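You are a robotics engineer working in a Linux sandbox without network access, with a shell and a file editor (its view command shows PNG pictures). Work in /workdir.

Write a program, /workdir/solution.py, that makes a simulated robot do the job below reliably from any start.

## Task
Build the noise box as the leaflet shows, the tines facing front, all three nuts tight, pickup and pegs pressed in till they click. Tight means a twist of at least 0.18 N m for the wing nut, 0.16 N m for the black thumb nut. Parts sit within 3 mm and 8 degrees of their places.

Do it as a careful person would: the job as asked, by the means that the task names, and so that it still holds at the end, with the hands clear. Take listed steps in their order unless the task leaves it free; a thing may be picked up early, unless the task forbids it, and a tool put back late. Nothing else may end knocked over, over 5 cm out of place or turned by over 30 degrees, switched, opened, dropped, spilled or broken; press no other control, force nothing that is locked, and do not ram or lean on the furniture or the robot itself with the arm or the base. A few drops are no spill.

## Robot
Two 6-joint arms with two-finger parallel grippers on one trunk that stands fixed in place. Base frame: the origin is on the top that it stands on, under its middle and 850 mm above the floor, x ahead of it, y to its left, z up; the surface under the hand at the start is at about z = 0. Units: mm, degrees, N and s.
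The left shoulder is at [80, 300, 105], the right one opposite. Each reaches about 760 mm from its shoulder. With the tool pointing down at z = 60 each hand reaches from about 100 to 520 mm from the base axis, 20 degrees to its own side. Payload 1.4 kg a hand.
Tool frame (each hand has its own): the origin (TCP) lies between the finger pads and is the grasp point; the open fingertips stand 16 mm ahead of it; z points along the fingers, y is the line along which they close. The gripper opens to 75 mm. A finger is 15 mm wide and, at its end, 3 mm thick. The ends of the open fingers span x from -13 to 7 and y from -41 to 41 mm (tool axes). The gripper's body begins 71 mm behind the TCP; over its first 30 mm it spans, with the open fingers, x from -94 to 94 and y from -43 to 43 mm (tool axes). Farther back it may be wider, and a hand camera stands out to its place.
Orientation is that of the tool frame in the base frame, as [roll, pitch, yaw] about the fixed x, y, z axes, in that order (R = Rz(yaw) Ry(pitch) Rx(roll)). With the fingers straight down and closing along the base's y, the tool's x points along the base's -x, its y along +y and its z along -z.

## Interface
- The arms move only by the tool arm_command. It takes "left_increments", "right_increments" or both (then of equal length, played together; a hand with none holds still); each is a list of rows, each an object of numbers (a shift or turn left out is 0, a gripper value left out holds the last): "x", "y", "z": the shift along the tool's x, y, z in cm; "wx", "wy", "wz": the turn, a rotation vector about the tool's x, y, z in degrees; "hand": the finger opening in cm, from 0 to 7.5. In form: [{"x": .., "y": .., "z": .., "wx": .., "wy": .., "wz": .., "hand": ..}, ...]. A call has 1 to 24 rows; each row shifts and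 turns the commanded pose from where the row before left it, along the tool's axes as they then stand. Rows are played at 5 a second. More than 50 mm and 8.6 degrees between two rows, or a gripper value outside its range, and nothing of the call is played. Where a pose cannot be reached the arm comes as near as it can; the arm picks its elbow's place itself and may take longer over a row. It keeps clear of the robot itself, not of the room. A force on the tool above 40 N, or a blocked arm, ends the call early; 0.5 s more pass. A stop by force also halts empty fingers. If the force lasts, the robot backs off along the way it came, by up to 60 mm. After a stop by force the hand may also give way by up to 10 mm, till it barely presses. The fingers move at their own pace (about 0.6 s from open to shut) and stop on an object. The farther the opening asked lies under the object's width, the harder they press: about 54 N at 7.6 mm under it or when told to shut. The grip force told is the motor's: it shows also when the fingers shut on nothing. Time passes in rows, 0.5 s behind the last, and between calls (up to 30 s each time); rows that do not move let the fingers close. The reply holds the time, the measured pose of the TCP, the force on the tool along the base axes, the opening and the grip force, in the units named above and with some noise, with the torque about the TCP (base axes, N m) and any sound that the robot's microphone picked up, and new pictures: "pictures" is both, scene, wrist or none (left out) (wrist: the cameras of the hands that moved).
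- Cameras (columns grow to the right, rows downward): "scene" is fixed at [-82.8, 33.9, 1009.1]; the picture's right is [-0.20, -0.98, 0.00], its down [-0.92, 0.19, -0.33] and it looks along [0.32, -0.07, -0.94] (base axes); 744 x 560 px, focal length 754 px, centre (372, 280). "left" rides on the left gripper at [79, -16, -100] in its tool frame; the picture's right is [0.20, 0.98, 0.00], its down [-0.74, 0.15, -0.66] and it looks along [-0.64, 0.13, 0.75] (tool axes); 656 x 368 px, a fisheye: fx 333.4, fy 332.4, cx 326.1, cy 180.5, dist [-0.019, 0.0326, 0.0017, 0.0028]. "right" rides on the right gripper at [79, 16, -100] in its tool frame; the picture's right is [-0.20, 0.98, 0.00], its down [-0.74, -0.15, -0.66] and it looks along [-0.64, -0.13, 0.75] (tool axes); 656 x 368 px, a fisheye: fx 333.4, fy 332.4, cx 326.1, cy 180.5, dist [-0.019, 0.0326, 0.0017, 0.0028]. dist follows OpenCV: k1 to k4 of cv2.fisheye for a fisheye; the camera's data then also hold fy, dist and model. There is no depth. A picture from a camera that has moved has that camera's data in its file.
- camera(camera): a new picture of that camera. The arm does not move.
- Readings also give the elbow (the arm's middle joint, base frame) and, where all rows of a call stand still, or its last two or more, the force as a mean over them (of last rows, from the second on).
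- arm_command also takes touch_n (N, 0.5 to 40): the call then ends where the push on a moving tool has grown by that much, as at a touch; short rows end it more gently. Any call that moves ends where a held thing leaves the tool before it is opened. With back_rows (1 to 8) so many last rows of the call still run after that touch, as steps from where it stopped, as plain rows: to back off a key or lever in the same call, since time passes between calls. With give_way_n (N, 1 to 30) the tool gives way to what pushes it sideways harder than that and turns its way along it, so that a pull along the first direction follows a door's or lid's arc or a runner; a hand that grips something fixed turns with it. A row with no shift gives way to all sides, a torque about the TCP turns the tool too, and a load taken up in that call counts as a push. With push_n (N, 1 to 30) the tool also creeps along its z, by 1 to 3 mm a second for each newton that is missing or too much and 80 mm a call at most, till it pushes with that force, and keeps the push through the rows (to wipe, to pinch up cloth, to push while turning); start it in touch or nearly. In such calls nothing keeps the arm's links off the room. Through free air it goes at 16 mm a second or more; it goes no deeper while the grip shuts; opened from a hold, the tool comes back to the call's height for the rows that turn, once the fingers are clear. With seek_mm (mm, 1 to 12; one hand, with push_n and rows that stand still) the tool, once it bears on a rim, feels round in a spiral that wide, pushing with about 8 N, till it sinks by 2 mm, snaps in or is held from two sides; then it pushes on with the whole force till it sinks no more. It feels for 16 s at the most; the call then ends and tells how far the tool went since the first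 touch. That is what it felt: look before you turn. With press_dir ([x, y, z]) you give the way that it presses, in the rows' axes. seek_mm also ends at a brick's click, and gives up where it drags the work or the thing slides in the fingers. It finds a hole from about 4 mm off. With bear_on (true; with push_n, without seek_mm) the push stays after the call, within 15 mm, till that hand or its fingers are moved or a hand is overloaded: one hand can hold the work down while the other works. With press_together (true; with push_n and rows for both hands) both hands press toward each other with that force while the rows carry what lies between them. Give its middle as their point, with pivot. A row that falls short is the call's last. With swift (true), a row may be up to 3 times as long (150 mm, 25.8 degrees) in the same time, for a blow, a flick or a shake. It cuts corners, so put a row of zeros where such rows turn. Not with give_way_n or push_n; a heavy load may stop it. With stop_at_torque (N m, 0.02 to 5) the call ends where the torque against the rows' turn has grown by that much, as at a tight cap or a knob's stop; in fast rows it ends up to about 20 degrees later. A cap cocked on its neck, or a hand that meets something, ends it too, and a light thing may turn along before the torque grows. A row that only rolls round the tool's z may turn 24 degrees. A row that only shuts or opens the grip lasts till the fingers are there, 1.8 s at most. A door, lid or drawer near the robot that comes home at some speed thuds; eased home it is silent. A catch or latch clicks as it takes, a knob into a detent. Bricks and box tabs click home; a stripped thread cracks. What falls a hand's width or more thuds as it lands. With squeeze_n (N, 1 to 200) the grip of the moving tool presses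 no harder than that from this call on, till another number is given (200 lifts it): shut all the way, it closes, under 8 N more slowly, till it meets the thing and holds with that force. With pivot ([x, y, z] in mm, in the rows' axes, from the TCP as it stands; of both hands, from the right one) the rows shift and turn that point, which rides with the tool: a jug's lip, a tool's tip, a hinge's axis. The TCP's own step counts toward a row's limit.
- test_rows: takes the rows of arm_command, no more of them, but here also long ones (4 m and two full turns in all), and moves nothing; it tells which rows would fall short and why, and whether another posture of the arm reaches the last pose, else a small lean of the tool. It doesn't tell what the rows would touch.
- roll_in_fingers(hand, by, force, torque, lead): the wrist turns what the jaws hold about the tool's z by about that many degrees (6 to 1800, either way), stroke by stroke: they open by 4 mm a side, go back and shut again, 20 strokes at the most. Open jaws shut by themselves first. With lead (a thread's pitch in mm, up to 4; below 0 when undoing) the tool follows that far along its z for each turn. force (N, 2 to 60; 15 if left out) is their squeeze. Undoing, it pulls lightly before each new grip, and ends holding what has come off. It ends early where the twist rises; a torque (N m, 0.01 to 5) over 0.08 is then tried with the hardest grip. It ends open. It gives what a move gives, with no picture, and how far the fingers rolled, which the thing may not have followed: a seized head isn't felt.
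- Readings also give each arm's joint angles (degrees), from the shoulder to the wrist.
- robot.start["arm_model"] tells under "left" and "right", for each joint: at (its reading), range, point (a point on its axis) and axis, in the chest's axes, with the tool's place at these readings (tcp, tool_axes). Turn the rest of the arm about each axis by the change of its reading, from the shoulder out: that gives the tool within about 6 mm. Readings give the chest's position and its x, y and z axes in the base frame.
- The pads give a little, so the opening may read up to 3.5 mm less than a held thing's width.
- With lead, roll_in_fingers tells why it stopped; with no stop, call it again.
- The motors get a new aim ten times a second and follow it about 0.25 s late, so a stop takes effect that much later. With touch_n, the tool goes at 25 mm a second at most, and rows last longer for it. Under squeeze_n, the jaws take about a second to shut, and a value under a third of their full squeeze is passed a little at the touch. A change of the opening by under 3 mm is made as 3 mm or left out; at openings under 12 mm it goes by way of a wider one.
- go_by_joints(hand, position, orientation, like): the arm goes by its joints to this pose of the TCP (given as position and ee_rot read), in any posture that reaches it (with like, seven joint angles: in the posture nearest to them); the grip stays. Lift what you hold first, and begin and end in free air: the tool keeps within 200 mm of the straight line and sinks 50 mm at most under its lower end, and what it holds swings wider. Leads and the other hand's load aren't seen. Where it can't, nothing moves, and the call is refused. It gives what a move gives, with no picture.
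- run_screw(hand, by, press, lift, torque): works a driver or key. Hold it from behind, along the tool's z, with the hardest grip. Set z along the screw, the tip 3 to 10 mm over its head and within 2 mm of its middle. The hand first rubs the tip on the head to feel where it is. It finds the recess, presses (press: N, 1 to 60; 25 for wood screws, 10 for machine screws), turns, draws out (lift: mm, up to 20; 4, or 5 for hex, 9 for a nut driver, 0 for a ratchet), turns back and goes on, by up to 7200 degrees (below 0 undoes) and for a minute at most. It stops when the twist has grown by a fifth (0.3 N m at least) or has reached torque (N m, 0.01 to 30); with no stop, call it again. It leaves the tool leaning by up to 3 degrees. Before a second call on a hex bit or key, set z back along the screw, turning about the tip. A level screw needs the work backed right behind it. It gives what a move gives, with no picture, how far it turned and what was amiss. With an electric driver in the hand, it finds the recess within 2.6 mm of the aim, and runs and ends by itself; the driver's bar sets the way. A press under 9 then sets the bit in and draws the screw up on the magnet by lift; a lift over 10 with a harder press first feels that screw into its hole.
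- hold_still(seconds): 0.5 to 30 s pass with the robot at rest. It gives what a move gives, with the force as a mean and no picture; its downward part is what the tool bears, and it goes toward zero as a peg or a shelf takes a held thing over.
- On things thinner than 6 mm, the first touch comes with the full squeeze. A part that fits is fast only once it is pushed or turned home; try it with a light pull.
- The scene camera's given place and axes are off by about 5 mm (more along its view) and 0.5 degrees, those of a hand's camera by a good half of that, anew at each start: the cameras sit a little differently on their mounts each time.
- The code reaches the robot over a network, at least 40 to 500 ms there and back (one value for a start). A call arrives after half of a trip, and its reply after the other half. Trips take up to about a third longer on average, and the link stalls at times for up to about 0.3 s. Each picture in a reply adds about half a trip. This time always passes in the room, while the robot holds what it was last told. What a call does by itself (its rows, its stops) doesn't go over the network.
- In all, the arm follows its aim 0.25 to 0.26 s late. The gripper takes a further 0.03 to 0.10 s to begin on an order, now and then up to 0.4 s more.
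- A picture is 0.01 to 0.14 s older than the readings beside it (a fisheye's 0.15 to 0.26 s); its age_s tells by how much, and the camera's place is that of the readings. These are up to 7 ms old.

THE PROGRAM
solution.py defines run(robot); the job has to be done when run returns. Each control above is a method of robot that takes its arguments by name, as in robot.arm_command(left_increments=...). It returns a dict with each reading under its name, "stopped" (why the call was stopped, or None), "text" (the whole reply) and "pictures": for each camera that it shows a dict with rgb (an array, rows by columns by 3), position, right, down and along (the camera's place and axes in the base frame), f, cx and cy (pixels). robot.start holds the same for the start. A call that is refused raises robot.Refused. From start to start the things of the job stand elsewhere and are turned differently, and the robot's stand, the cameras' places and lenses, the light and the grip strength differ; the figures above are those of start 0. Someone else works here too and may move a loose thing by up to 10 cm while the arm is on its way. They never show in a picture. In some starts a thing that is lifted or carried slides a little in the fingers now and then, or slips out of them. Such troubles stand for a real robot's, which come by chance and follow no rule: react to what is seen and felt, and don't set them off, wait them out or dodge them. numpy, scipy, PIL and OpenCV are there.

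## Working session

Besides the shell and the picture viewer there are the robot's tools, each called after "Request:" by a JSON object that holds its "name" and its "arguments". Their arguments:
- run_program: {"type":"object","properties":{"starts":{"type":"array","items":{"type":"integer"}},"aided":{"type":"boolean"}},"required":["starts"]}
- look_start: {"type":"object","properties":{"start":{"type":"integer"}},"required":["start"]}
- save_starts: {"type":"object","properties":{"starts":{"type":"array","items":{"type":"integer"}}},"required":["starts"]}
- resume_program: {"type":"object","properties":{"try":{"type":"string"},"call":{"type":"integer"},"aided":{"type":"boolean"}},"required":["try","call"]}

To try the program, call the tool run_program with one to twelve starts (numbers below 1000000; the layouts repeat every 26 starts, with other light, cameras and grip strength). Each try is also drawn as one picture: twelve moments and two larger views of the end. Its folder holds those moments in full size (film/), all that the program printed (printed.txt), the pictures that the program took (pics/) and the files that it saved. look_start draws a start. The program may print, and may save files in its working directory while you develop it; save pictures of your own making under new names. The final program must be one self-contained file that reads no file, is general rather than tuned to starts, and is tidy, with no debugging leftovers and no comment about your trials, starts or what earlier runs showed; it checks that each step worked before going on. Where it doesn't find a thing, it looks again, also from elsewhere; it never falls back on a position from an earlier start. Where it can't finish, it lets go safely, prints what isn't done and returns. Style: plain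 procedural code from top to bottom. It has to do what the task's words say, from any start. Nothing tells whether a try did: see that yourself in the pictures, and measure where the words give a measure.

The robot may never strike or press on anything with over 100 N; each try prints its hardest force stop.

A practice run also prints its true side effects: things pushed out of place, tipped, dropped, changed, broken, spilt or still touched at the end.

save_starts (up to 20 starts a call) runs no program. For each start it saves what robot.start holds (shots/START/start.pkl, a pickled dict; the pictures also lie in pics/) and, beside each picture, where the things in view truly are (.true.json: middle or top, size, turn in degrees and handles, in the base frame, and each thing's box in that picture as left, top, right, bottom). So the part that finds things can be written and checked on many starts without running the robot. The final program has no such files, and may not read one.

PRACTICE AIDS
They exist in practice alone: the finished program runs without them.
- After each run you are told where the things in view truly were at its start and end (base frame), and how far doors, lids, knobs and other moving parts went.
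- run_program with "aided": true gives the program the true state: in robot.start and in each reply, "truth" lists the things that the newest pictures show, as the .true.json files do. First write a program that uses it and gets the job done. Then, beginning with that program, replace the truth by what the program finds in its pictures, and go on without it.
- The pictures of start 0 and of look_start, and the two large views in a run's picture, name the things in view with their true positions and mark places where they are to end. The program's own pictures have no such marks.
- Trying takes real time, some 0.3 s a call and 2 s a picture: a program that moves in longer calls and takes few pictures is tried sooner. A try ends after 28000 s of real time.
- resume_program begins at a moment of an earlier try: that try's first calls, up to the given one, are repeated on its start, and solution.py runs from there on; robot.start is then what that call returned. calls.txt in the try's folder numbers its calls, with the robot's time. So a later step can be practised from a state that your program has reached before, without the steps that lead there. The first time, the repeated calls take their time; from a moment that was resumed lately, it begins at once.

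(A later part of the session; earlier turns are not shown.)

```bash
cd /workdir; wc -l src/*.py; cat src/a_geometry.py src/b_shapes.py src/c_parts.py
```

```text
  176 src/a_geometry.py
   50 src/b_shapes.py
  154 src/c_parts.py
  156 src/d_vision.py
  116 src/e_belief.py
  155 src/f_motion.py
  352 src/g_planning.py
  213 src/h_finding.py
  119 src/i_seeing.py
  500 src/j_steps.py
   83 src/k_run.py
 2074 total
"""Builds the noise box with two soft arms, guided by the cameras on the hands.

Lengths are in mm and angles in degrees. A pose is a 4 x 4 matrix. "Read" poses are those that the motors report;
all other poses are true ones, from a model of the arms that is corrected with every picture.
"""
import copy
import functools
import itertools
import re

import cv2
import numpy as np
from scipy.linalg import block_diag
from scipy.spatial import ConvexHull
from scipy.spatial.distance import cdist
from scipy.spatial.transform import Rotation

# ---------------------------------------------------------------- poses

def rx(a):
    c, s = np.cos(np.radians(a)), np.sin(np.radians(a))
    return np.array([[1, 0, 0], [0, c, -s], [0, s, c]])


def ry(a):
    c, s = np.cos(np.radians(a)), np.sin(np.radians(a))
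    return np.array([[c, 0, s], [0, 1, 0], [-s, 0, c]])


def rz(a):
    c, s = np.cos(np.radians(a)), np.sin(np.radians(a))
    return np.array([[c, -s, 0], [s, c, 0], [0, 0, 1]])


def pose(R=np.eye(3), p=(0, 0, 0)):
    T = np.eye(4)
    T[:3, :3], T[:3, 3] = R, p
    return T


def shift(x, y, z):
    return pose(p=(x, y, z))


def inverse(T):
    return pose(T[:3, :3].T, -T[:3, :3].T @ T[:3, 3])


def place(T, points):
    return np.asarray(points) @ T[:3, :3].T + T[:3, 3]


def twist(v):
    """The pose of a shift v[:3] and a rotation vector v[3:]."""
    return pose(cv2.Rodrigues(np.radians(v[3:6]))[0], v[:3])


def untwist(T):
    return np.r_[T[:3, 3], Rotation.from_matrix(T[:3, :3]).as_rotvec(degrees=True)]


def gap(A, B):
    """The shift and turn from pose A to pose B, along the base axes."""
    return untwist(pose(B[:3, :3] @ A[:3, :3].T, B[:3, 3] - A[:3, 3]))


def doubt_about(T, spread):
    """The covariance of a pose that is off by this spread (shifts and turns) in the frame T, which rides with it."""
    A = np.array([untwist(T @ twist(0.01 * axis) @ inverse(T)) / 0.01 for axis in np.eye(6)]).T
    return A @ np.diag(np.square(spread)) @ A.T


def yaw_of(T):
    return np.degrees(np.arctan2(T[1, 0], T[0, 0]))


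def wrap(angle, period=360):
    return (angle + period / 2) % period - period / 2


def length(v):
    return np.linalg.norm(v, axis=-1)


# ---------------------------------------------------------------- arm kinematics

SIDE = {'left': 1.0, 'right': -1.0}
JOINT_LOW = np.array([-148.0, -88, 2, -88, 2, -118])
JOINT_HIGH = np.array([173.0, 118, 175, 88, 178, 118])
JOINT_AXIS = (2, 1, 1, 1, 0, 2)
LINK_MASSES = ((1, 1.3, (0, 0, 132)), (2, 1.0, (122, 0, 50)), (3, 0.45, (10, 0, -50)), (4, 0.4, (0, 0, -15)),
               (5, 0.7, (-10, 0, -90)))


def link_poses(hand, q):
    """The poses of the six links and of the tool."""
    s = SIDE[hand]
    steps = (pose(rz(-s * q[0]), (60, 300 * s, 0)), pose(ry(q[1]), (20, 0, 105)), pose(ry(q[2] - 90), (0, 0, 264)),
             pose(ry(q[3] - 90), (245, 0, 60)), pose(rx(s * (q[4] - 90)), (0, 0, -74)), pose(rz(s * q[5])),
             pose(ry(180), (-44, 0, -166.2)))
    return np.array(list(itertools.accumulate(steps, np.matmul)))


def joint_axes(hand, links):
    s = SIDE[hand]
    return links[range(6), :3, JOINT_AXIS] * np.array([-s, 1, 1, 1, s, s])[:, None]


def jacobian(hand, links, point):
    """How a point that rides on the tool shifts, and the tool turns, for a degree of each joint."""
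    axes = joint_axes(hand, links)
    return np.hstack([np.radians(np.cross(axes, point - links[:6, :3, 3])), axes]).T


def gravity_torques(hand, q):
    links = link_poses(hand, q)
    axes, torques = joint_axes(hand, links), np.zeros(6)
    for link, mass, centre in LINK_MASSES:
        arm = place(links[link], centre) - links[:link + 1, :3, 3]
        torques[:link + 1] += (axes[:link + 1, 1] * arm[:, 0] - axes[:link + 1, 0] * arm[:, 1]) * mass * 0.00981
    return torques


def solve_joints(hand, T):
    """The joint angles at which the tool is read at T, elbow up; None beyond the arm's length."""
    s = SIDE[hand]
    wrist = T @ inverse(pose(ry(180), (-44, 0, -166.2)))
    x, y, z = wrist[:3, 3] - (60, 300 * s, 105)
    azimuth = np.degrees(np.arctan2(y, x))
    pitch, lean, roll = Rotation.from_matrix(rz(-azimuth) @ wrist[:3, :3]).as_euler('YXZ', degrees=True)
    out, up = np.hypot(x, y) - 20 + 74 * np.sin(np.radians(pitch)), z + 74 * np.cos(np.radians(pitch))
    span, forearm = np.hypot(out, up), np.hypot(245, 60)
    if not 60 < span < 264 + forearm - 4:
        return None
    shoulder = np.arctan2(out, up) - np.arccos((264 ** 2 + span ** 2 - forearm ** 2) / (2 * 264 * span))
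    slope = np.degrees(np.arctan2(60, 245) - np.arctan2(up - 264 * np.cos(shoulder), out - 264 * np.sin(shoulder)))
    shoulder = np.degrees(shoulder)
    return np.array([-s * azimuth, shoulder, slope - shoulder + 90, pitch - slope + 90, 90 + s * lean, s * roll])


# ---------------------------------------------------------------- cameras

def project(picture, points):
    """The pixels of points in the camera's frame."""
    x, y, z = np.moveaxis(points, -1, 0)
    if 'dist' in picture:
        r = np.hypot(x, y) + 1e-6
        angle, k = np.arctan2(r, z), picture['dist']
        a2 = np.minimum(angle * angle, 2.5)
        scale = angle * (1 + a2 * (k[0] + a2 * (k[1] + a2 * (k[2] + a2 * k[3])))) / r
    else:
        scale = 1 / np.maximum(z, 1e-3)
    return np.stack([picture['cx'] + picture['f'] * scale * x,
                     picture['cy'] + picture.get('fy', picture['f']) * scale * y], -1)


def rays(picture, pixels):
    """The directions of pixels in the camera's frame."""
    x = (pixels[..., 0] - picture['cx']) / picture['f']
    y = (pixels[..., 1] - picture['cy']) / picture.get('fy', picture['f'])
    r = np.hypot(x, y) + 1e-9
    angle = np.arctan(r)
    if 'dist' in picture:
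        k = picture['dist']
        for _ in range(8):
            a2 = angle * angle
            angle = r / (1 + a2 * (k[0] + a2 * (k[1] + a2 * (k[2] + a2 * k[3]))))
    return np.stack([np.sin(angle) * x / r, np.sin(angle) * y / r, np.cos(angle)], -1)


def sample(image, pixels):
    """The image's values at an array of pixels (two axes of them); zero outside."""
    pixels = pixels.astype(np.float32)
    return cv2.remap(image, pixels[..., 0], pixels[..., 1], cv2.INTER_LINEAR)


# ---------------------------------------------------------------- shapes

def block(x0, x1, y0, y1, z0, z1):
    return np.array(list(itertools.product((x0, x1), (y0, y1), (z0, z1))), float)


def ring(x, y, z, radius, count=24):
    a = np.arange(count) * 2 * np.pi / count
    return np.stack([x + radius * np.cos(a), y + radius * np.sin(a), np.full(count, float(z))], 1)


def turned(profile, x=0, y=0, count=24):
    """The corners of a turned body, from the (radius, height) pairs of its profile."""
    return np.vstack([ring(x, y, z, radius, count) for radius, z in profile])


def circle(x, y, z, radius):
    return ring(x, y, z, radius, 48)[np.arange(49) % 48]


def make_shape(solids, lines=(), under=(), bare=(), borders=(), step=0.5):
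    """A thing made of convex solids, with points along all its edges.

    Lines are drawn on faces that look up, and under on those that look down. Bare solids are of steel, which has
    no colour of its own, and borders are lines above which the colour ends."""
    planes, edges = [], []
    for index, corners in enumerate([*solids, *bare]):
        hull = ConvexHull(corners)
        faces = hull.equations
        planes.append(faces[np.unique(faces.round(4), axis=0, return_index=True)[1]])
        for i, k in itertools.product(range(len(faces)), range(3)):
            j = hull.neighbors[i, k]
            bend = faces[i, :3] @ faces[j, :3]
            if j > i and bend < 0.9999:
                edges.append(np.r_[corners[np.delete(hull.simplices[i], k)].ravel(), faces[i, :3], faces[j, :3],
                                   bend < 0.6, index < len(solids)])
    for group, up in ((lines, 1), (under, -1)):
        edges += [np.r_[a, b, 0, 0, up, 0, 0, up, 1, 0] for line in group for a, b in zip(line, line[1:])]
    for line in borders:
        edges += [np.r_[a, b, 0, 0, 1, 0, 0, -0.5, 1, 1] for a, b in zip(line, line[1:])]
    edges = np.array(edges)
    span = edges[:, 3:6] - edges[:, :3]
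    counts = np.ceil(length(span) / step).astype(int)
    which = np.repeat(np.arange(len(edges)), counts)
    fraction = np.concatenate([(np.arange(n) + 0.5) / n for n in counts])
    return {'solids': [*solids, *bare], 'planes': planes, 'points': edges[which, :3] + fraction[:, None] * span[which],
            'steps': (span / counts[:, None])[which], 'face_a': edges[which, 6:9], 'face_b': edges[which, 9:12],
            'crease': edges[which, 12] > 0, 'painted': edges[which, 13] > 0, 'rank': np.arange(len(which)) * 0.618034 % 1}


# ---------------------------------------------------------------- the kit and the room

# The box's frame lies on its top, with x to the right and y to the back. A part's frame lies under its middle.
BOX_TOP, STAND_TOP, STUD_TIP, POST_TIP = 43.0, 18.0, 27.5, 67.0
STUDS, POST, RECESS = ((-98, -12), (-38, -12)), (86, -28), (14, -30)
SOCKETS = {'red peg': -108, 'yellow peg': -74, 'green peg': -40, 'blue peg': -6, 'short spring': 52, 'long spring': 100}
SOCKET_ROW = 54
PEG_LENGTHS = {'red peg': 58, 'yellow peg': 74, 'green peg': 90, 'blue peg': 106, 'short spring': 60, 'long spring': 88}
STAND_HOLES = {'red peg': (-22, -44), 'green peg': (22, -44), 'blue peg': (-22, 0), 'short spring': (22, 0),
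               'long spring': (-22, 44), 'yellow peg': (22, 44)}
TIPS = shift(1, 0, 16)
WING = ((7, 0.5), (15.6, 8.3), (15.9, 14), (13.1, 16.6), (9.3, 15.5), (5.7, 8.5))


def box_shape():
    bolts = [turned([(2.9, 0), (2.9, tip - 2.8), (1.7, tip)], *spot, 16)
             for spot, tip in zip((*STUDS, POST), (STUD_TIP, STUD_TIP, POST_TIP))]
    marks = [circle(x, SOCKET_ROW, 0, radius) for x in SOCKETS.values() for radius in ((5.6, 2.8), (6.6, 3.85))[x > 0]]
    return make_shape([block(-130, 130, -80, 80, -15, 0), block(-129.7, 129.7, -79.7, 79.7, -40, -15), *bolts],
                      [circle(*RECESS, 0, 17.17), *marks], step=1.0)


def round_shape(profile, hole, marks=(), count=32):
    rings = [(hole, profile[-1][1]), *marks]
    return make_shape([turned(profile, count=count)], [circle(0, 0, z, radius) for radius, z in rings],
                      [circle(0, 0, 0, hole)] * (profile[0][0] < 12))


def sleeve_shape(top):
    return round_shape([(6.6, 0), (7.1, 0.6), (7.1, top - 0.6), (6.6, top)], 3.1, [(6.6, top)])


def bar_shape(width, height, extras=()):
    return make_shape([block(-43.8, 43.8, -width / 2, width / 2, 0, height), *extras],
                      *([circle(x, 0, z, 3.35) for x in (-30, 30)] for z in (height, 0)))


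def wing_nut_shape():
    wings = [np.array([(side * x, y, z) for x, z in WING for y in (-1.5, 1.5)]) for side in (1, -1)]
    return make_shape([turned([(6.9, 0), (6.6, 8.7)]), *wings], [circle(0, 0, 8.7, 3.1)], [circle(0, 0, 0, 3.1)])


def peg_shape(name):
    top = PEG_LENGTHS[name]
    if 'spring' in name:
        return make_shape([turned([(8.5, 12), (8.5, 19), (7.6, 22.5)]), turned([(3.5, 0), (3.5, 12)])],
                          bare=[turned([(7.85, 21), (7.85, top)])], borders=[circle(0, 0, 22, 8)])
    return make_shape([turned([(5.9, top - 15.7), (7.5, top - 14), (7.5, top - 2), (5.3, top + 0.2)]),
                       turned([(6.5, 12), (6.5, 22.7), (3.3, 25)]), turned([(2.5, 0), (2.5, 12)], count=12)],
                      bare=[turned([(1.5, 25), (1.5, top - 15.7)], count=12)])


def finger_edges(opening):
    edge = np.array([(7.1, 22.9, -47.85), (7.35, 7.4, -11.4), (6.9, 2.8, 16), (6.9, 0, 16), (-4.9, 0, 15.9),
                     (-23.7, 0.4, -5.85), (-46.3, 2.1, -30.85)])
    return make_shape([], under=[(edge + (0, opening / 2, 0)) * (1, side, 1) for side in (1, -1)])


@functools.lru_cache(maxsize=20)
def gripper_shape(opening):
    knuckle = [(7.4, 0, -11), (7.4, 7.4, -11), (-28, 0, -11), (-28, 6, -11)]
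    tip = [(7, 0, 16), (-5, 0, 16), (7, 3, 16), (-5, 3, 16)]
    root = [(7.4, 0, -71), (7.4, 26, -55), (7.4, 26, -71), (-85, 0, -71), (-85, 20, -71)]
    fingers = [(np.array(knuckle + end) + (0, opening / 2, 0)) * (1, side, 1) for end in (tip, root) for side in (1, -1)]
    return make_shape([*fingers, block(-94, -5, -60, 60, -101, -68)], step=50)


SHAPES = {
    'box': box_shape(),
    'stand': make_shape([block(-44, 44, -66, 66, 0, STAND_TOP)], step=1.0),
    'leaflet': make_shape([np.array([(x, y, z) for x in (-210, 210) for y, z in ((0, 0), (148.5, 257), (297, 0))])], step=2.0),
    'bridge': bar_shape(19.6, 9.5),
    'comb': bar_shape(17.7, 8.8, [block(14 * k - 39.1, 14 * k - 30.9, 5 * k - 57.1, -8.8, 7.7, 8) for k in range(6)]),
    'left wing nut': wing_nut_shape(),
    'right wing nut': wing_nut_shape(),
    'pickup': round_shape([(16.8, 0), (17, 18.7), (15, 20.8)], 15),
    'black sleeve': sleeve_shape(30),
    'large bell': round_shape([(28, 0), (28, 8.2), (26.9, 13), (23.7, 18.5), (17.1, 22.5), (7, 24.1)], 3.3, count=48),
    'white sleeve': sleeve_shape(22),
    'small bell': round_shape([(22, 0), (22, 8.9), (19.7, 12), (15.6, 16), (12.4, 18.5), (6.8, 20)], 3.3, [(22, 8.9)], 48),
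    'thumb nut': round_shape([(11.7, 0), (11.7, 9.9)], 3.1),
    **{name: peg_shape(name) for name in PEG_LENGTHS},
}

# The colours of each thing; the first one is that of its first solid.
PAINTS = {
    'box': ('wood', 'walnut'), 'stand': ('wood', 'walnut'), 'leaflet': ('white', 'wood'), 'bridge': ('walnut',),
    'comb': ('red', 'white'), 'left wing nut': ('brass',), 'right wing nut': ('brass',), 'pickup': ('orange',),
    'black sleeve': ('black',), 'large bell': ('brass',), 'white sleeve': ('white',), 'small bell': ('brass',),
    'thumb nut': ('black',), 'short spring': ('brass', 'orange'), 'long spring': ('brass', 'orange'),
    **{colour + ' peg': (colour, 'brass') for colour in ('red', 'yellow', 'green', 'blue')},
}

# After what turn about its upright axis a thing looks the same again; those not named are round.
PERIODS = {'box': 360, 'stand': 180, 'leaflet': 360, 'bridge': 180, 'comb': 360, 'left wing nut': 180, 'right wing nut': 180}

# By what turns from upright a part may come to rest when it falls. A peg may also lean on something.
FALLS = {
    'comb': [ry(180)], 'left wing nut': [ry(180), rx(90)], 'right wing nut': [ry(180), rx(90)], 'pickup': [ry(180), ry(90)],
    'black sleeve': [ry(90)], 'large bell': [ry(180)], 'white sleeve': [ry(90)], 'small bell': [ry(180)], 'thumb nut': [ry(90)],
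    **{name: [ry(90 + slope) for slope in (0, 12, -12, 24, -24, -40)] for name in SOCKETS},
}

# How high on its axis a fallen part can be taken, and how wide it is there.
WAISTS = {
    'comb': [(2, 17.7)], 'left wing nut': [(11, 31.6)], 'right wing nut': [(11, 31.6)], 'pickup': [(8, 33.8)],
    'black sleeve': [(15, 14)], 'large bell': [(4, 56)], 'white sleeve': [(11, 14)], 'small bell': [(4, 44)], 'thumb nut': [(5, 23.6)],
    **{name: [(top - 9, 15), (17, 13)] for name, top in PEG_LENGTHS.items() if 'peg' in name},
    **{name: [(z, 16) for z in range(top - 10, 15, -16)] for name, top in PEG_LENGTHS.items() if 'spring' in name},
}

# The parts whose two ends are alike.
REVERSIBLE = ('black sleeve', 'white sleeve', 'thumb nut')

# Where each part ends in the box's frame, in the leaflet's order.
SEATS = {
    'bridge': (-68, -12, 0), 'comb': (-68, -12, 10), 'left wing nut': (*STUDS[0], 19), 'right wing nut': (*STUDS[1], 19),
    'pickup': (*RECESS, -10), 'black sleeve': (*POST, 0), 'large bell': (*POST, 9), 'white sleeve': (*POST, 33),
    'small bell': (*POST, 38), 'thumb nut': (*POST, 58), **{name: (x, SOCKET_ROW, -12) for name, x in SOCKETS.items()},
}

PRESSED = ('pickup', *SOCKETS)

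# Where the fingertips hold each part, in its own frame, and how wide it is there.
GRIPS = {
    'bridge': ((0, 0, 3), 20), 'comb': ((-7, -19, 2.5), 56), 'left wing nut': ((0, 0, 2), 13.4),
    'right wing nut': ((0, 0, 2), 13.4), 'pickup': ((0, 0, 13.5), 33.6), 'black sleeve': ((0, 0, 14), 14),
    'large bell': ((0, 0, 3), 56), 'white sleeve': ((0, 0, 8), 14), 'small bell': ((0, 0, 3), 44),
    'thumb nut': ((0, 0, 3), 23.6), 'short spring': ((0, 0, 33), 16), 'long spring': ((0, 0, 42), 16),
    **{name: ((0, 0, top - 17), 15) for name, top in PEG_LENGTHS.items() if 'peg' in name},
}

# How far up inside a bell its hole begins.
CROWNS = {'large bell': 21, 'small bell': 17}

ROOM = make_shape([block(-300, 900, -500, 800, -50, 0), block(-300, 900, -520, -437, 0, 900), block(690, 800, -500, 800, 0, 900),
                   block(430, 800, 350, 700, 0, 300), turned([(55, 0), (55, 60)]), turned([(35, 0), (35, 900)])], step=100)

things = {}
lost = {}
mounted = {}
racked = set(STAND_HOLES)
clicked = set()
fallen = set()


def layout():
    """The pose of every thing that is known and is not in a hand."""
    if 'box' not in belief['rest']:
        return dict(things)
    box = landmark('box')
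    return {'box': box, **things, **{name: box @ T for name, T in mounted.items()}}
```

```bash
cd /workdir; cat src/f_motion.py src/g_planning.py
```

```text
# ---------------------------------------------------------------- moving

# The joints stick. A joint rests quietly when its aim lies REST from it; it trails its aim by DRAG while it moves
# (the shoulder by more, with its load); and a pulse of one row moves it by PULSE_GAIN times what the pulse has beyond its threshold.
REST = np.array([0, -0.08, -0.22, 0, 0, 0])
DRAG = np.array([0.55, 0.7, 1.1, 1.4, 1.15, 1.05])
THRESHOLD = np.array([0.24, 0.3, 0.7, 0.7, 0.52, 0.45])
PULSE_GAIN = np.array([0.33, 0.55, 0.48, 0.41, 0.34, 0.4])
STEP_GAIN = np.array([0.75, 0.87, 0.79, 0.56, 0.66, 0.57])
SOFTNESS = np.degrees(1 / np.array([80, 80, 80, 10, 10, 10])) + np.r_[0, ARM_MEAN[6:10], 0]
SCATTER = np.array([0.12, 0.18, 0.25, 0.14, 0.08, 0.12])


def resume(hand):
    """Sets the arm's aim to where the arm is, when it is not known after a call that ended early."""
    q, robot = np.clip(arms[hand]['q'] + REST, JOINT_LOW + 1, JOINT_HIGH - 1), session['robot']
    T = link_poses(hand, q)[-1]
    try:
        note(robot.go_by_joints(hand=hand, position=T[:3, 3].tolist(),
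                                orientation=Rotation.from_matrix(T[:3, :3]).as_euler('xyz', degrees=True).tolist()))
        arms[hand]['aim'] = q
    except robot.Refused:
        arms[hand]['aim'] = arms[hand]['q']


def play(hand, aims, opening=None, **options):
    """Sends the arm's aim through a list of joint angles, one row each. False if that was cut short."""
    rows, last = [], arms[hand]['aim']
    for aim in np.clip(aims, JOINT_LOW + 0.5, JOINT_HIGH - 0.5):
        step = untwist(inverse(link_poses(hand, last)[-1]) @ link_poses(hand, aim)[-1])
        parts = int(max(length(step[:3]) / 45, length(step[3:]) / 8)) + 1
        poses = [link_poses(hand, q)[-1] for q in np.linspace(last, aim, parts + 1)]
        for A, B in zip(poses, poses[1:]):
            step = untwist(inverse(A) @ B) / (10, 10, 10, 1, 1, 1)
            rows.append(dict(zip(('x', 'y', 'z', 'wx', 'wy', 'wz'), step.tolist())))
        last = aim
    if opening is not None:
        rows[0]['hand'] = float(np.clip(opening, 0, 75)) / 10
    for part in np.array_split(rows, np.ceil(len(rows) / 24)):
        reply = note(session['robot'].arm_command(**{hand + '_increments': list(part)}, **options))
        if reply['stopped'] or 'out of reach' in reply['text']:
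            resume(hand)
            return False
    arms[hand]['aim'] = last
    return True


def follow(hand, corners, speed=150, **options):
    """Moves through a list of joint angles at an even pace (mm/s), leading each joint by its drag."""
    if not corners or any(q is None for q in corners):
        return False
    path = np.array([arms[hand]['q'], *corners])
    tips = np.array([link_poses(hand, q)[-1][:3, 3] for q in path])
    moves = np.diff(path, axis=0)
    spans = np.maximum(length(np.diff(tips, axis=0)), 4.5 * np.abs(moves).max(1)) + 1e-6
    marks = np.r_[0, np.cumsum(spans)]
    count = int(marks[-1] / (speed * 0.2)) + 3
    progress = np.cumsum(np.minimum(np.minimum(np.arange(count) + 1, np.arange(count, 0, -1)), 3))
    stops = progress / progress[-1] * marks[-1]
    aims = np.stack([np.interp(stops, marks, column) for column in path.T], 1) + REST
    ahead = np.stack([np.interp(stops, marks, column) - np.interp(stops - 25, marks, column) for column in path.T], 1)
    drag = DRAG + (0, 0.09 * abs(gravity_torques(hand, path[-1])[1]), 0, 0, 0, 0)
    led = aims + drag * np.clip(ahead / 0.5, -1, 1)
    return play(hand, [*led, led[-1], led[-1], aims[-1], aims[-1]], **options)


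def glide(hand, T, speed=60):
    """Moves the tool straight to pose T."""
    A = true_tool(hand)
    step = gap(A, T)
    parts = int(max(length(step[:3]) / 15, length(step[3:]) / 10)) + 1
    return follow(hand, [joints_for(hand, pose(twist(step * k / parts)[:3, :3] @ A[:3, :3], A[:3, 3] + step[:3] * k / parts))
                         for k in range(1, parts + 1)], speed)


def nudge(hand, wish):
    """Moves the joints by small amounts, with pulses, and learns from it how hard each one sticks."""
    arm = arms[hand]
    start, sign = arm['q'], np.sign(wish)
    wish = wish + np.where(sign == 0, 0, arm['slack'] + sign * BACKLASH)
    side = (sign > 0).astype(int), np.arange(6)
    threshold = THRESHOLD + arm['stick'][side]
    threshold[1] += 0.12 * abs(gravity_torques(hand, start)[1])
    pulse = sign * (threshold + (1 - STEP_GAIN) * np.minimum(np.abs(wish), 1.5)) / PULSE_GAIN
    aims, links = [start + REST], link_poses(hand, start)
    sinking = -jacobian(hand, links, links[6, :3, 3])[2] * wish
    for group in sorted(((1, 1, 0, 0, 1, 0), (0, 0, 1, 0, 0, 0), (0, 0, 0, 1, 0, 1)), key=sinking.dot):
        if (sign * group).any():
            aims += [aims[-1] + (wish + pulse) * group, aims[-1] + wish * group]
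    play(hand, aims + aims[-1:])
    short = sign * (wish - (arm['q'] - start))
    arm['stick'][side] = np.clip(arm['stick'][side] + 0.5 * np.clip(short, -0.3, 0.3), -0.35, 0.6)


def miss(hand, T, point):
    """How far a point of the tool, and the tool's turn, are from where they would be at pose T."""
    return gap(true_tool(hand) @ shift(*point), T @ shift(*point))


def size_of(error):
    return max(length(error[:2]), abs(error[2]), np.abs(error[3:]).max() / 1.5)


def settle(hand, T, tolerance, point=(0, 0, 0), tries=10):
    """Nudges the tool to pose T, till a point of it is within the tolerance (shifts and turns, base axes)."""
    for count in range(tries):
        error = miss(hand, T, point) / tolerance
        if size_of(error) < 1 + 0.06 * count:
            return True
        links = link_poses(hand, arms[hand]['q'])
        J = jacobian(hand, links, place(links[6], point)) / np.array(tolerance)[:, None]
        best, wish = np.inf, None
        for chosen in itertools.product((0, 1), repeat=6):
            K = J * chosen
            step = np.linalg.solve(K.T @ K + 0.01 * np.eye(6), K.T @ error)
            cost = np.sum((error - K @ step) ** 2) + np.sum((K * SCATTER) ** 2) * (0.6 if count else 0.2)
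            if any(chosen) and cost < best:
                best, wish = cost, step
        if np.abs(wish).max() > 2.5:
            follow(hand, [arms[hand]['q'] + wish], 40)
        else:
            nudge(hand, wish)
    return False


def shoulder_step(hand, q, depth):
    """The change of the joints that lowers the tool by that much, with the shoulder alone."""
    links = link_poses(hand, q)
    return np.array([0, -depth / jacobian(hand, links, links[6, :3, 3])[2, 1], 0, 0, 0, 0])


def dip(hand, depth):
    """Lowers the tool slowly on a sure track: all joints but the shoulder stay stuck."""
    start, step = arms[hand]['q'] + REST, shoulder_step(hand, arms[hand]['q'], depth)
    lead = np.sign(step) * (0.4 + 0.16 * abs(gravity_torques(hand, start)[1]))
    return play(hand, [start + lead + step * share for share in (*np.linspace(0, 1, int(abs(depth) / 2) + 2), 1, 1)])


def bear_down(hand, T, point, force):
    """Pushes straight down with a point of the tool, and eases off. Each joint is led by its give, so that the tool stays at T."""
    q = joints_for(hand, T)
    if q is None:
        return False
    links = link_poses(hand, q)
    torques = -np.degrees(jacobian(hand, links, place(links[6], point))[2]) * force / 1000
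    shares = (0, 0.2, 0.4, 0.55, 0.7, 0.8, 0.9, 1, 1, 1, 1, 0.8, 0.6, 0.4, 0.2, 0, 0)
    return play(hand, [q + REST + share * torques * SOFTNESS for share in shares])


def set_fingers(hand, opening):
    if abs(opening - arms[hand]['opening']) > 1:
        play(hand, [arms[hand]['aim']] * 3, opening)
    return arms[hand]['opening']


# ---------------------------------------------------------------- planning

PARKED = np.array([0.0, -25, 80, 75, 90, 0])


def tool_pose(tips, heading, tilt):
    """The pose with the fingertips at a point, the camera facing one way and the fingers leaning that way."""
    return shift(0, 0, abs(tilt) / 10) @ pose(rz(heading) @ ry(180 - tilt), tips) @ inverse(TIPS)


def azimuth_of(hand, point):
    return np.degrees(np.arctan2(point[1] - 300 * SIDE[hand], point[0] - 60))


def hand_balls(hand, opening):
    """Balls (x, y, z, radius) in the tool's frame that cover the fingers, the gripper's body and the camera."""
    balls = []
    for z in np.linspace(16, -68, 15):
        thickness = np.interp(-z, (-16, 11, 55), (3, 7.4, 26))
        back = np.interp(-z, (-16, 6, 71), (-5, -24, -85))
        balls += [(x, side * (opening / 2 + y), z, 0) for x in np.linspace(back, 7.4, int((7.4 - back) / 7) + 2)
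                  for y in (0, thickness) for side in (1, -1)]
    balls += [(x, y, -86, 16) for x in range(-80, 0, 17) for y in range(-40, 41, 20)]
    balls += [(-44, 0, z, 40) for z in (-115, -150, -185)] + [(x, -12 * SIDE[hand], -128, 24) for x in (10, 35, 60)]
    return np.array(balls + [(84, -18 * SIDE[hand], -105, 18)], float)


def place_balls(T, balls):
    return np.c_[place(T, balls[:, :3]), balls[:, 3]]


def load_balls(name, T):
    points = SHAPES[name]['points']
    points = place(T, points[SHAPES[name]['rank'] < 120 / len(points)])
    return np.c_[points, np.zeros(len(points))]


def arm_balls(links):
    """Balls along the upper arm (the first six), the forearm and the wrist."""
    joints = links[1:5, :3, 3]
    points = np.vstack([np.linspace(a, b, count) for a, b, count in zip(joints, joints[1:], (6, 7, 2))])
    return np.c_[points, np.repeat([38.0, 45.0], (6, 9))]


def base_balls(hand, links):
    """Balls that cover an arm's foot and shoulder, with the margin that the robot keeps from them."""
    foot = np.array([(0, 0, 50, 45), (12, 75, 39, 34), (12, -75, 39, 34), (5, 86, -2, 32), (5, -86, -2, 32)])
    return np.vstack([foot + (60, 300 * SIDE[hand], 0, 0), np.r_[place(links[0], (23, 0, 102)), 43],
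                      np.r_[place(links[1], (0, 0, 40)), 43]])


def obstacles(hand, name=None, tips=None):
    """What an arm has to keep off: solids as (planes, lowest corner, highest corner), the other arm's balls, and floors.

    Leaves out a part. Floors are the solids that lie lower than the fingertips, if those are given."""
    solids, floors = [], []
    for shape, T in [(SHAPES[other], T) for other, T in layout().items() if other != name] + [(ROOM, np.eye(4))]:
        for corners, planes in zip(shape['solids'], shape['planes']):
            corners, planes = place(T, corners), planes @ inverse(T)
            if tips is not None and corners[:, 2].max() <= tips[2]:
                floors.append((planes, corners.min(0), corners.max(0)))
            elif tips is None or not hidden([planes], tips, tips[None] - (0, 0, 9), 1):
                solids.append((planes, corners.min(0), corners.max(0)))
    other = 'left' if hand == 'right' else 'right'
    links = link_poses(other, arms[other]['q'] if tips is None else PARKED)
    body = place_balls(links[6], hand_balls(other, 75)[::-3] + (0, 0, 0, 8))
    return solids, np.vstack([arm_balls(links), base_balls(other, links), body]) + (0, 0, 0, 15), floors


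def room_between(mine, theirs):
    return (cdist(mine[:, :3], theirs[:, :3]) - mine[:, 3:] - theirs[:, 3]).min()


def own_room(hand, q, balls):
    """The room between balls on the tool and the arm's own foot, shoulder and upper arm."""
    links = link_poses(hand, q)
    return room_between(place_balls(links[6], balls), np.vstack([arm_balls(links)[:6], base_balls(hand, links)]))


def room_to(solids, balls, most):
    """The least room between some solids and some balls."""
    centres, radii, room = balls[:, :3], balls[:, 3], most
    low, high = (centres - radii[:, None]).min(0) - most, (centres + radii[:, None]).max(0) + most
    for planes, first, last in solids:
        if (first < high).all() and (last > low).all():
            outside = length(np.maximum(np.maximum(first - centres, centres - last), 0)) - radii
            near = outside < room
            if near.any():
                beyond = (centres[near] @ planes[:, :3].T + planes[:, 3]).max(1) - radii[near]
                room = min(room, np.where(beyond < 0, beyond, np.maximum(beyond, outside[near])).min())
    return room


def clearance(hand, q, balls, around, most=40.0):
    """The least room between the obstacles and the arm at readings q, with these balls on its tool."""
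    every = np.vstack([place_balls(true_tool(hand, q), balls), arm_balls(link_poses(hand, q))[2:]])
    return room_to(around[0], every, min(most, room_between(every, around[1]), own_room(hand, q, balls)))


def off_floors(T, balls, floors):
    """The room between the floors and the tool at T, less a margin for all but the fingertips."""
    return room_to(floors, place_balls(T, np.c_[balls[:, :3], balls[:, 3] + np.clip(-balls[:, 2] / 15, 0, 5)]), 100)


def raised(hand, T, height):
    """Joint angles for the tool that much over pose T, leaning and moved outward as far as reach and room need."""
    turn, balls, choices = rz(azimuth_of(hand, T[:3, 3])), carried_balls(hand), []
    for outward in (0, 0.3, 0.6, 0.9):
        leaning = (joints_for(hand, pose(turn @ ry(-lean) @ turn.T @ T[:3, :3], T[:3, 3] + turn @ (outward * height, 0, height)))
                   for lean in range(0, 61, 4))
        choices += itertools.islice((q for q in leaning if q is not None), 1)
        if not choices or own_room(hand, choices[-1], balls) > 12:
            break
    return max(choices, key=lambda q: own_room(hand, q, balls), default=None)


def carried_balls(hand):
    load = arms[hand]['load']
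    balls = hand_balls(hand, arms[hand]['opening'])
    return np.vstack([balls, load_balls(load['name'], load['pose'])]) if load else balls


def route(hand, goal):
    """The corners of a roomy and short way to the joint angles of the goal; None if there is none."""
    start, balls, around = arms[hand]['q'], carried_balls(hand), obstacles(hand)
    at_start, at_goal = (clearance(hand, q, balls, around) for q in (start, goal))
    if at_goal < -2:
        return None
    least = min(at_start, at_goal, 12) - 3
    leave, arrive = ([q] + [raised(hand, true_tool(hand, q), height) for height in (35, 80, 140)] for q in (start, goal))
    drawn_in = [np.r_[q[0], PARKED[1:5], q[5]] for q in (start, goal)]
    nodes = [q for q in leave + drawn_in + arrive[::-1] if q is not None]
    best = [(0.0, [])]
    for k, end in enumerate(nodes[1:], 1):
        choices = [(np.inf, [])]
        for (cost, corners), begin_at in zip(best, nodes[:k]):
            span = 5 * np.abs(end - begin_at).max()
            steps = np.linspace(begin_at, end, int(span / 22) + 2)
            cost += span + 20
            for q in steps[1:]:
                if cost >= min(choices, key=lambda choice: choice[0])[0]:
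                    break
                height = place(true_tool(hand, q), balls[:, :3])[:, 2].min()
                room = clearance(hand, q, balls, around)
                risk = 0.006 * (40 - room) ** 2 + (0.01 * max(height - 120, 0) if arms[hand]['load'] else 0)
                near_end = min(np.abs(q - start).max(), np.abs(q - goal).max()) < 10
                cost += np.inf if room < (least if near_end else max(least, 0)) else risk * span / (len(steps) - 1)
            choices.append((cost, corners + [end]))
        best.append(min(choices, key=lambda choice: choice[0]))
    return best[-1][1] if np.isfinite(best[-1][0]) else None


def travel(hand, goal):
    return goal is not None and follow(hand, route(hand, goal))


def site_cost(hand, T, balls, around, rise, roll=0):
    """How awkward it is to come straight down on pose T from that much over it."""
    if off_floors(T, balls, around[2]) < 0.5:
        return np.inf
    path = [joints_for(hand, shift(0, 0, height) @ T) for height in (-4, 0, rise / 2, rise)]
    if any(q is None for q in path):
        return np.inf
    spare = np.minimum(JOINT_HIGH - path, path - JOINT_LOW).min() - 3
    room = min(clearance(hand, q, balls, around, 20) for q in path[1:])
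    if room < 1:
        return np.inf
    far = max(length(T[:2, 3] - (60, 300 * SIDE[hand])) - 380, 0)
    stretch = max(68 - path[-1][2], 0)
    return (150 / room + 60 / (spare + 0.5) ** 2 + ((path[0][5] - roll * SIDE[hand]) / 60) ** 2 + far / 40
            + (stretch / 10) ** 2 + 20 * times_tried(hand, T))


def seat_pose(name, height=0):
    return landmark('box') @ shift(*SEATS[name]) @ shift(0, 0, height)


def entry_height(name):
    """How high over its seat a part is when it meets its bolt or hole."""
    x, y, z = SEATS[name]
    return {STUDS[0][1]: STUD_TIP, POST[1]: POST_TIP}.get(y, 0) - z


def times_tried(hand, T):
    """How often the present step has come to nothing with the tool near this pose."""
    return sum(side == hand and (length(gap(T, other).reshape(2, 3)) < (30, 20)).all() for side, other in session['tried'])


def lies(T):
    return T[2, 2] < 0.85


def grip_on(name, heading, tilt):
    """The tool's pose in an upright part's frame."""
    return tool_pose(GRIPS[name][0], heading, tilt)


def box_in_view(hand, T, opening):
    """How many points of the box's edges a hand's camera would see with the tool at T."""
    lens, seat = session['robot'].start['pictures'][hand], inverse(camera_seat(hand))
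    box = seat @ inverse(T) @ landmark('box')
    blockers = [(gripper_shape(opening), seat)] + [(SHAPES[name], box @ X) for name, X in mounted.items() if 'bell' in name]
    return len(outline(lens, SHAPES['box'], box, blockers)['points'])


def head_room(name, grip):
    """How far over a grip the fingertips pass clear of the part."""
    T = things[name]
    return max(place(T, SHAPES[name]['points'])[:, 2].max() - (T @ grip @ TIPS)[2, 3] + 8, 22)


def seat_cost(hand, name, grip, around):
    T, width, entry = seat_pose(name) @ grip, GRIPS[name][1], entry_height(name)
    cost = site_cost(hand, T, hand_balls(hand, width + 10), around, entry + 12, 90 if 'nut' in name else 0)
    if cost < np.inf:
        cost += 1000 / max(min(box_in_view(hand, shift(0, 0, height) @ T, width) for height in (0, entry + 12)) - 140, 0.1)
    return cost


def plan_grip(name, spare=22):
    """The best hand for a part, its opening and the tool's pose in the part's frame, for taking it and for fitting it.

    The fingers open by the spare more than the part is wide, or by less where room is short."""
    if lies(things[name]):
        return plan_rescue(name)
    opening = min(GRIPS[name][1] + min(spare, 15 if name in racked and 'peg' in name else 22), 75)
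    anyhow, best = range(0, 360, 15), (np.inf, None)
    headings = (0, 180) if name in PERIODS else anyhow
    for hand in SIDE:
        at_pick, at_seat = (obstacles(hand, name, place(T, GRIPS[name][0])) for T in (things[name], seat_pose(name)))
        wide = hand_balls(hand, opening)
        rise = max(head_room(name, grip_on(name, 0, 0)) + 3, (entry_height(name) + 12) * on_axis(name, things[name]))
        for tilt in (0, 8, -8, 16, -16, 24, -24, 32, -32, 40):
            lean_cost = (tilt / 8) ** 2 * (2 if name in SOCKETS and tilt < -10 else 0.7)
            if lean_cost + 15 > best[0]:
                continue
            picks = {h: site_cost(hand, things[name] @ grip_on(name, h, tilt), wide, at_pick, rise) for h in headings}
            if min(picks.values()) == np.inf:
                continue
            seats = {h: seat_cost(hand, name, grip_on(name, h, tilt), at_seat)
                     for h in (headings if name in ('bridge', 'comb') else anyhow)}
            for a, b in itertools.product(picks, seats):
                cost = picks[a] + seats[b] + lean_cost
                if cost < best[0] and (a == b or name != 'comb'):
                    best = (cost, {'hand': hand, 'width': GRIPS[name][1], 'opening': opening,
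                                   'grip': grip_on(name, a, tilt), 'fits': True})
    return plan_grip(name, spare / 2) if best[0] > 90 and spare > 6 else best[1]


def slant_of(name, axis, direction):
    """The angle between a part's axis and a direction."""
    along = axis @ direction
    return np.degrees(np.arccos(np.clip(abs(along) if name in REVERSIBLE else along, -1, 1)))


def grip_on_fallen(waist, heading, tilt):
    return tool_pose(waist + rz(heading) @ (tilt / 12, 0, -4), heading, tilt)


def plan_rescue(name):
    """Like plan_grip, for a fallen part. It is taken aslant, so that the hand can turn it upright.

    A peg cannot stand, and goes straight into its socket; where it cannot be taken so, it is first moved into the open."""
    T, choices = things[name], []
    across = T[:3, 0] if 'wing' in name else T[:3, 1] if name == 'comb' else np.cross(T[:3, 2], (0, 0, 1))
    headings = np.degrees(np.arctan2(across[1], across[0])) + (np.array([90, 270]) if length(across) > 0.3 else np.arange(0, 360, 30))
    for hand, (height, width) in itertools.product(SIDE, WAISTS[name]):
        waist = place(T, (0, 0, height))
        around = obstacles(hand, name, waist - (0, 0, 4))
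        for spare, heading, tilt in itertools.product((18, 8), headings, range(-51, 52, 6)):
            tool = grip_on_fallen(waist, heading, tilt)
            plan = {'hand': hand, 'width': width, 'opening': min(width + spare, 75), 'grip': inverse(T) @ tool, 'fits': False}
            cost = site_cost(hand, tool, hand_balls(hand, plan['opening']), around, 30) + 200 / spare
            slant = slant_of(name, T[:3, 2], -tool[:3, 2])
            if cost < np.inf and name in SOCKETS and height > 25 and 40 < slant < 67:
                at_seat = obstacles(hand, name, place(seat_pose(name), (0, 0, height)))
                seat = min(seat_cost(hand, name, pose(rz(turn)) @ plan['grip'], at_seat) for turn in range(0, 360, 15))
                choices.append((cost + seat, dict(plan, fits=True)))
            choices.append((cost + (40 + (tilt / 12) ** 2 if name in SOCKETS else 2 * max(slant, 42)), plan))
    cost, plan = min(choices, key=lambda choice: choice[0])
    return plan if cost < np.inf else None


def open_spots(hand, name):
    """The roomiest points of the table within easy reach of a hand."""
    solids = [solid for solid in obstacles(hand, name)[0] if solid[2][2] > 1]
    spots = [np.array((x, y, 0.0)) for x, y in itertools.product(range(120, 480, 35), range(-350, 300, 35))]
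    return sorted(spots, key=lambda spot: abs(length(spot[:2] - (60, 300 * SIDE[hand])) - 320) / 6
                  - room_to(solids, np.r_[spot + (0, 0, 8), 0][None], 70))[:20]


def release_attitudes(hand, balls, floors):
    """Poses of the tool that leave the held part on the table, a peg level and another part upright, and what they miss by.

    An upturned bell tips over only from well beyond its edge, and is let go from a little higher for that."""
    load, attitudes = arms[hand]['load'], []
    name = load['name']
    for tilt in range(-80, 81, 2):
        T = pose(ry(180 - tilt))
        points = place(T @ load['pose'], SHAPES[name]['points'])
        T = shift(*-points.mean(0)[:2], 0.5 - points[:, 2].min()) @ T
        drop = max(100 - off_floors(shift(300, 0, 99) @ T, balls, floors), 0)
        slant = slant_of(name, (T @ load['pose'])[:3, 2], (0, 0, 1))
        amiss = abs(slant - 90) if name in SOCKETS else slant
        attitudes.append((amiss + drop * (0.2 if name in CROWNS and slant > 57 else 3), shift(0, 0, drop) @ T))
    return sorted(attitudes, key=lambda attitude: attitude[0])[:12:3]


def plan_release(hand):
    """The tool's pose for setting the held part down in the open, so that it is easily taken again."""
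    load, best = arms[hand]['load'], (np.inf, None)
    name, balls, spots = load['name'], hand_balls(hand, min(arms[hand]['opening'] + 15, 75)), open_spots(hand, load['name'])
    around = obstacles(hand, name, spots[0] + (0, 0, 1))
    for (amiss, attitude), spot, heading in itertools.product(release_attitudes(hand, balls, around[2]), spots, range(0, 360, 30)):
        T = pose(rz(heading), spot) @ attitude
        X, cost = T @ load['pose'], 2 * amiss
        if cost + 12 < best[0]:
            cost += site_cost(hand, T, balls, around, 40) + 300 / max(room_to(around[0], load_balls(name, X), 60), 0.1)
            if cost < best[0] and X[2, 2] < 0.4:
                waist = place(X, (0, 0, WAISTS[name][0][0]))
                again = grip_on_fallen(np.r_[waist[:2], 8], yaw_of(X @ pose(ry(90))), 33)
                cost += min(site_cost(hand, again, balls, around, 30), 80)
            best = min(best, (cost, T), key=lambda choice: choice[0])
    return best[1]


def plan_turn(hand):
    """How the held part is best turned on its seat; None if it cannot be fitted as it is held."""
    load = arms[hand]['load']
    name, grip = load['name'], inverse(load['pose'])
    around = obstacles(hand, name, place(seat_pose(name) @ grip, TIPS[:3, 3]))
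    turns = {'bridge': (0, 180), 'comb': (0,)}.get(name, range(0, 360, 15))
    cost, turn = min((seat_cost(hand, name, pose(rz(turn)) @ grip, around), turn) for turn in turns)
    return turn if cost < np.inf else None


def viewpoint(hand, target, eyes):
    """Joint angles from which a hand's camera has a free view of a point: handy ones, away from these earlier eyes."""
    balls, around, best = hand_balls(hand, 75), obstacles(hand), (np.inf, None)
    for heading, tilt, distance in itertools.product(range(0, 360, 30), (-30, -15, 0, 15, 30), (220, 280, 340)):
        R = rz(heading) @ ry(180 - tilt)
        T = pose(R, target - R @ place(camera_seat(hand), np.array([0, -0.25, 0.97]) * distance))
        q, eye = joints_for(hand, T) if T[2, 3] > 90 else None, (T @ camera_seat(hand))[:3, 3]
        if q is not None and abs(q[5]) < 105:
            apart = min([length(np.cross(eye - target, other - target)) / length(other - target) / distance for other in eyes], default=0)
            cost = abs(tilt) / 15 + abs(q[5]) / 60 + abs(distance - 260) / 50 - 8 * min(apart, 0.7)
            if cost < best[0] and clearance(hand, q, balls, around) > 20 and not hidden(
                    [solid[0] for solid in around[0]], eye, (target + 0.15 * (eye - target))[None], 0):
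                best = cost, q
    return best[1]
```

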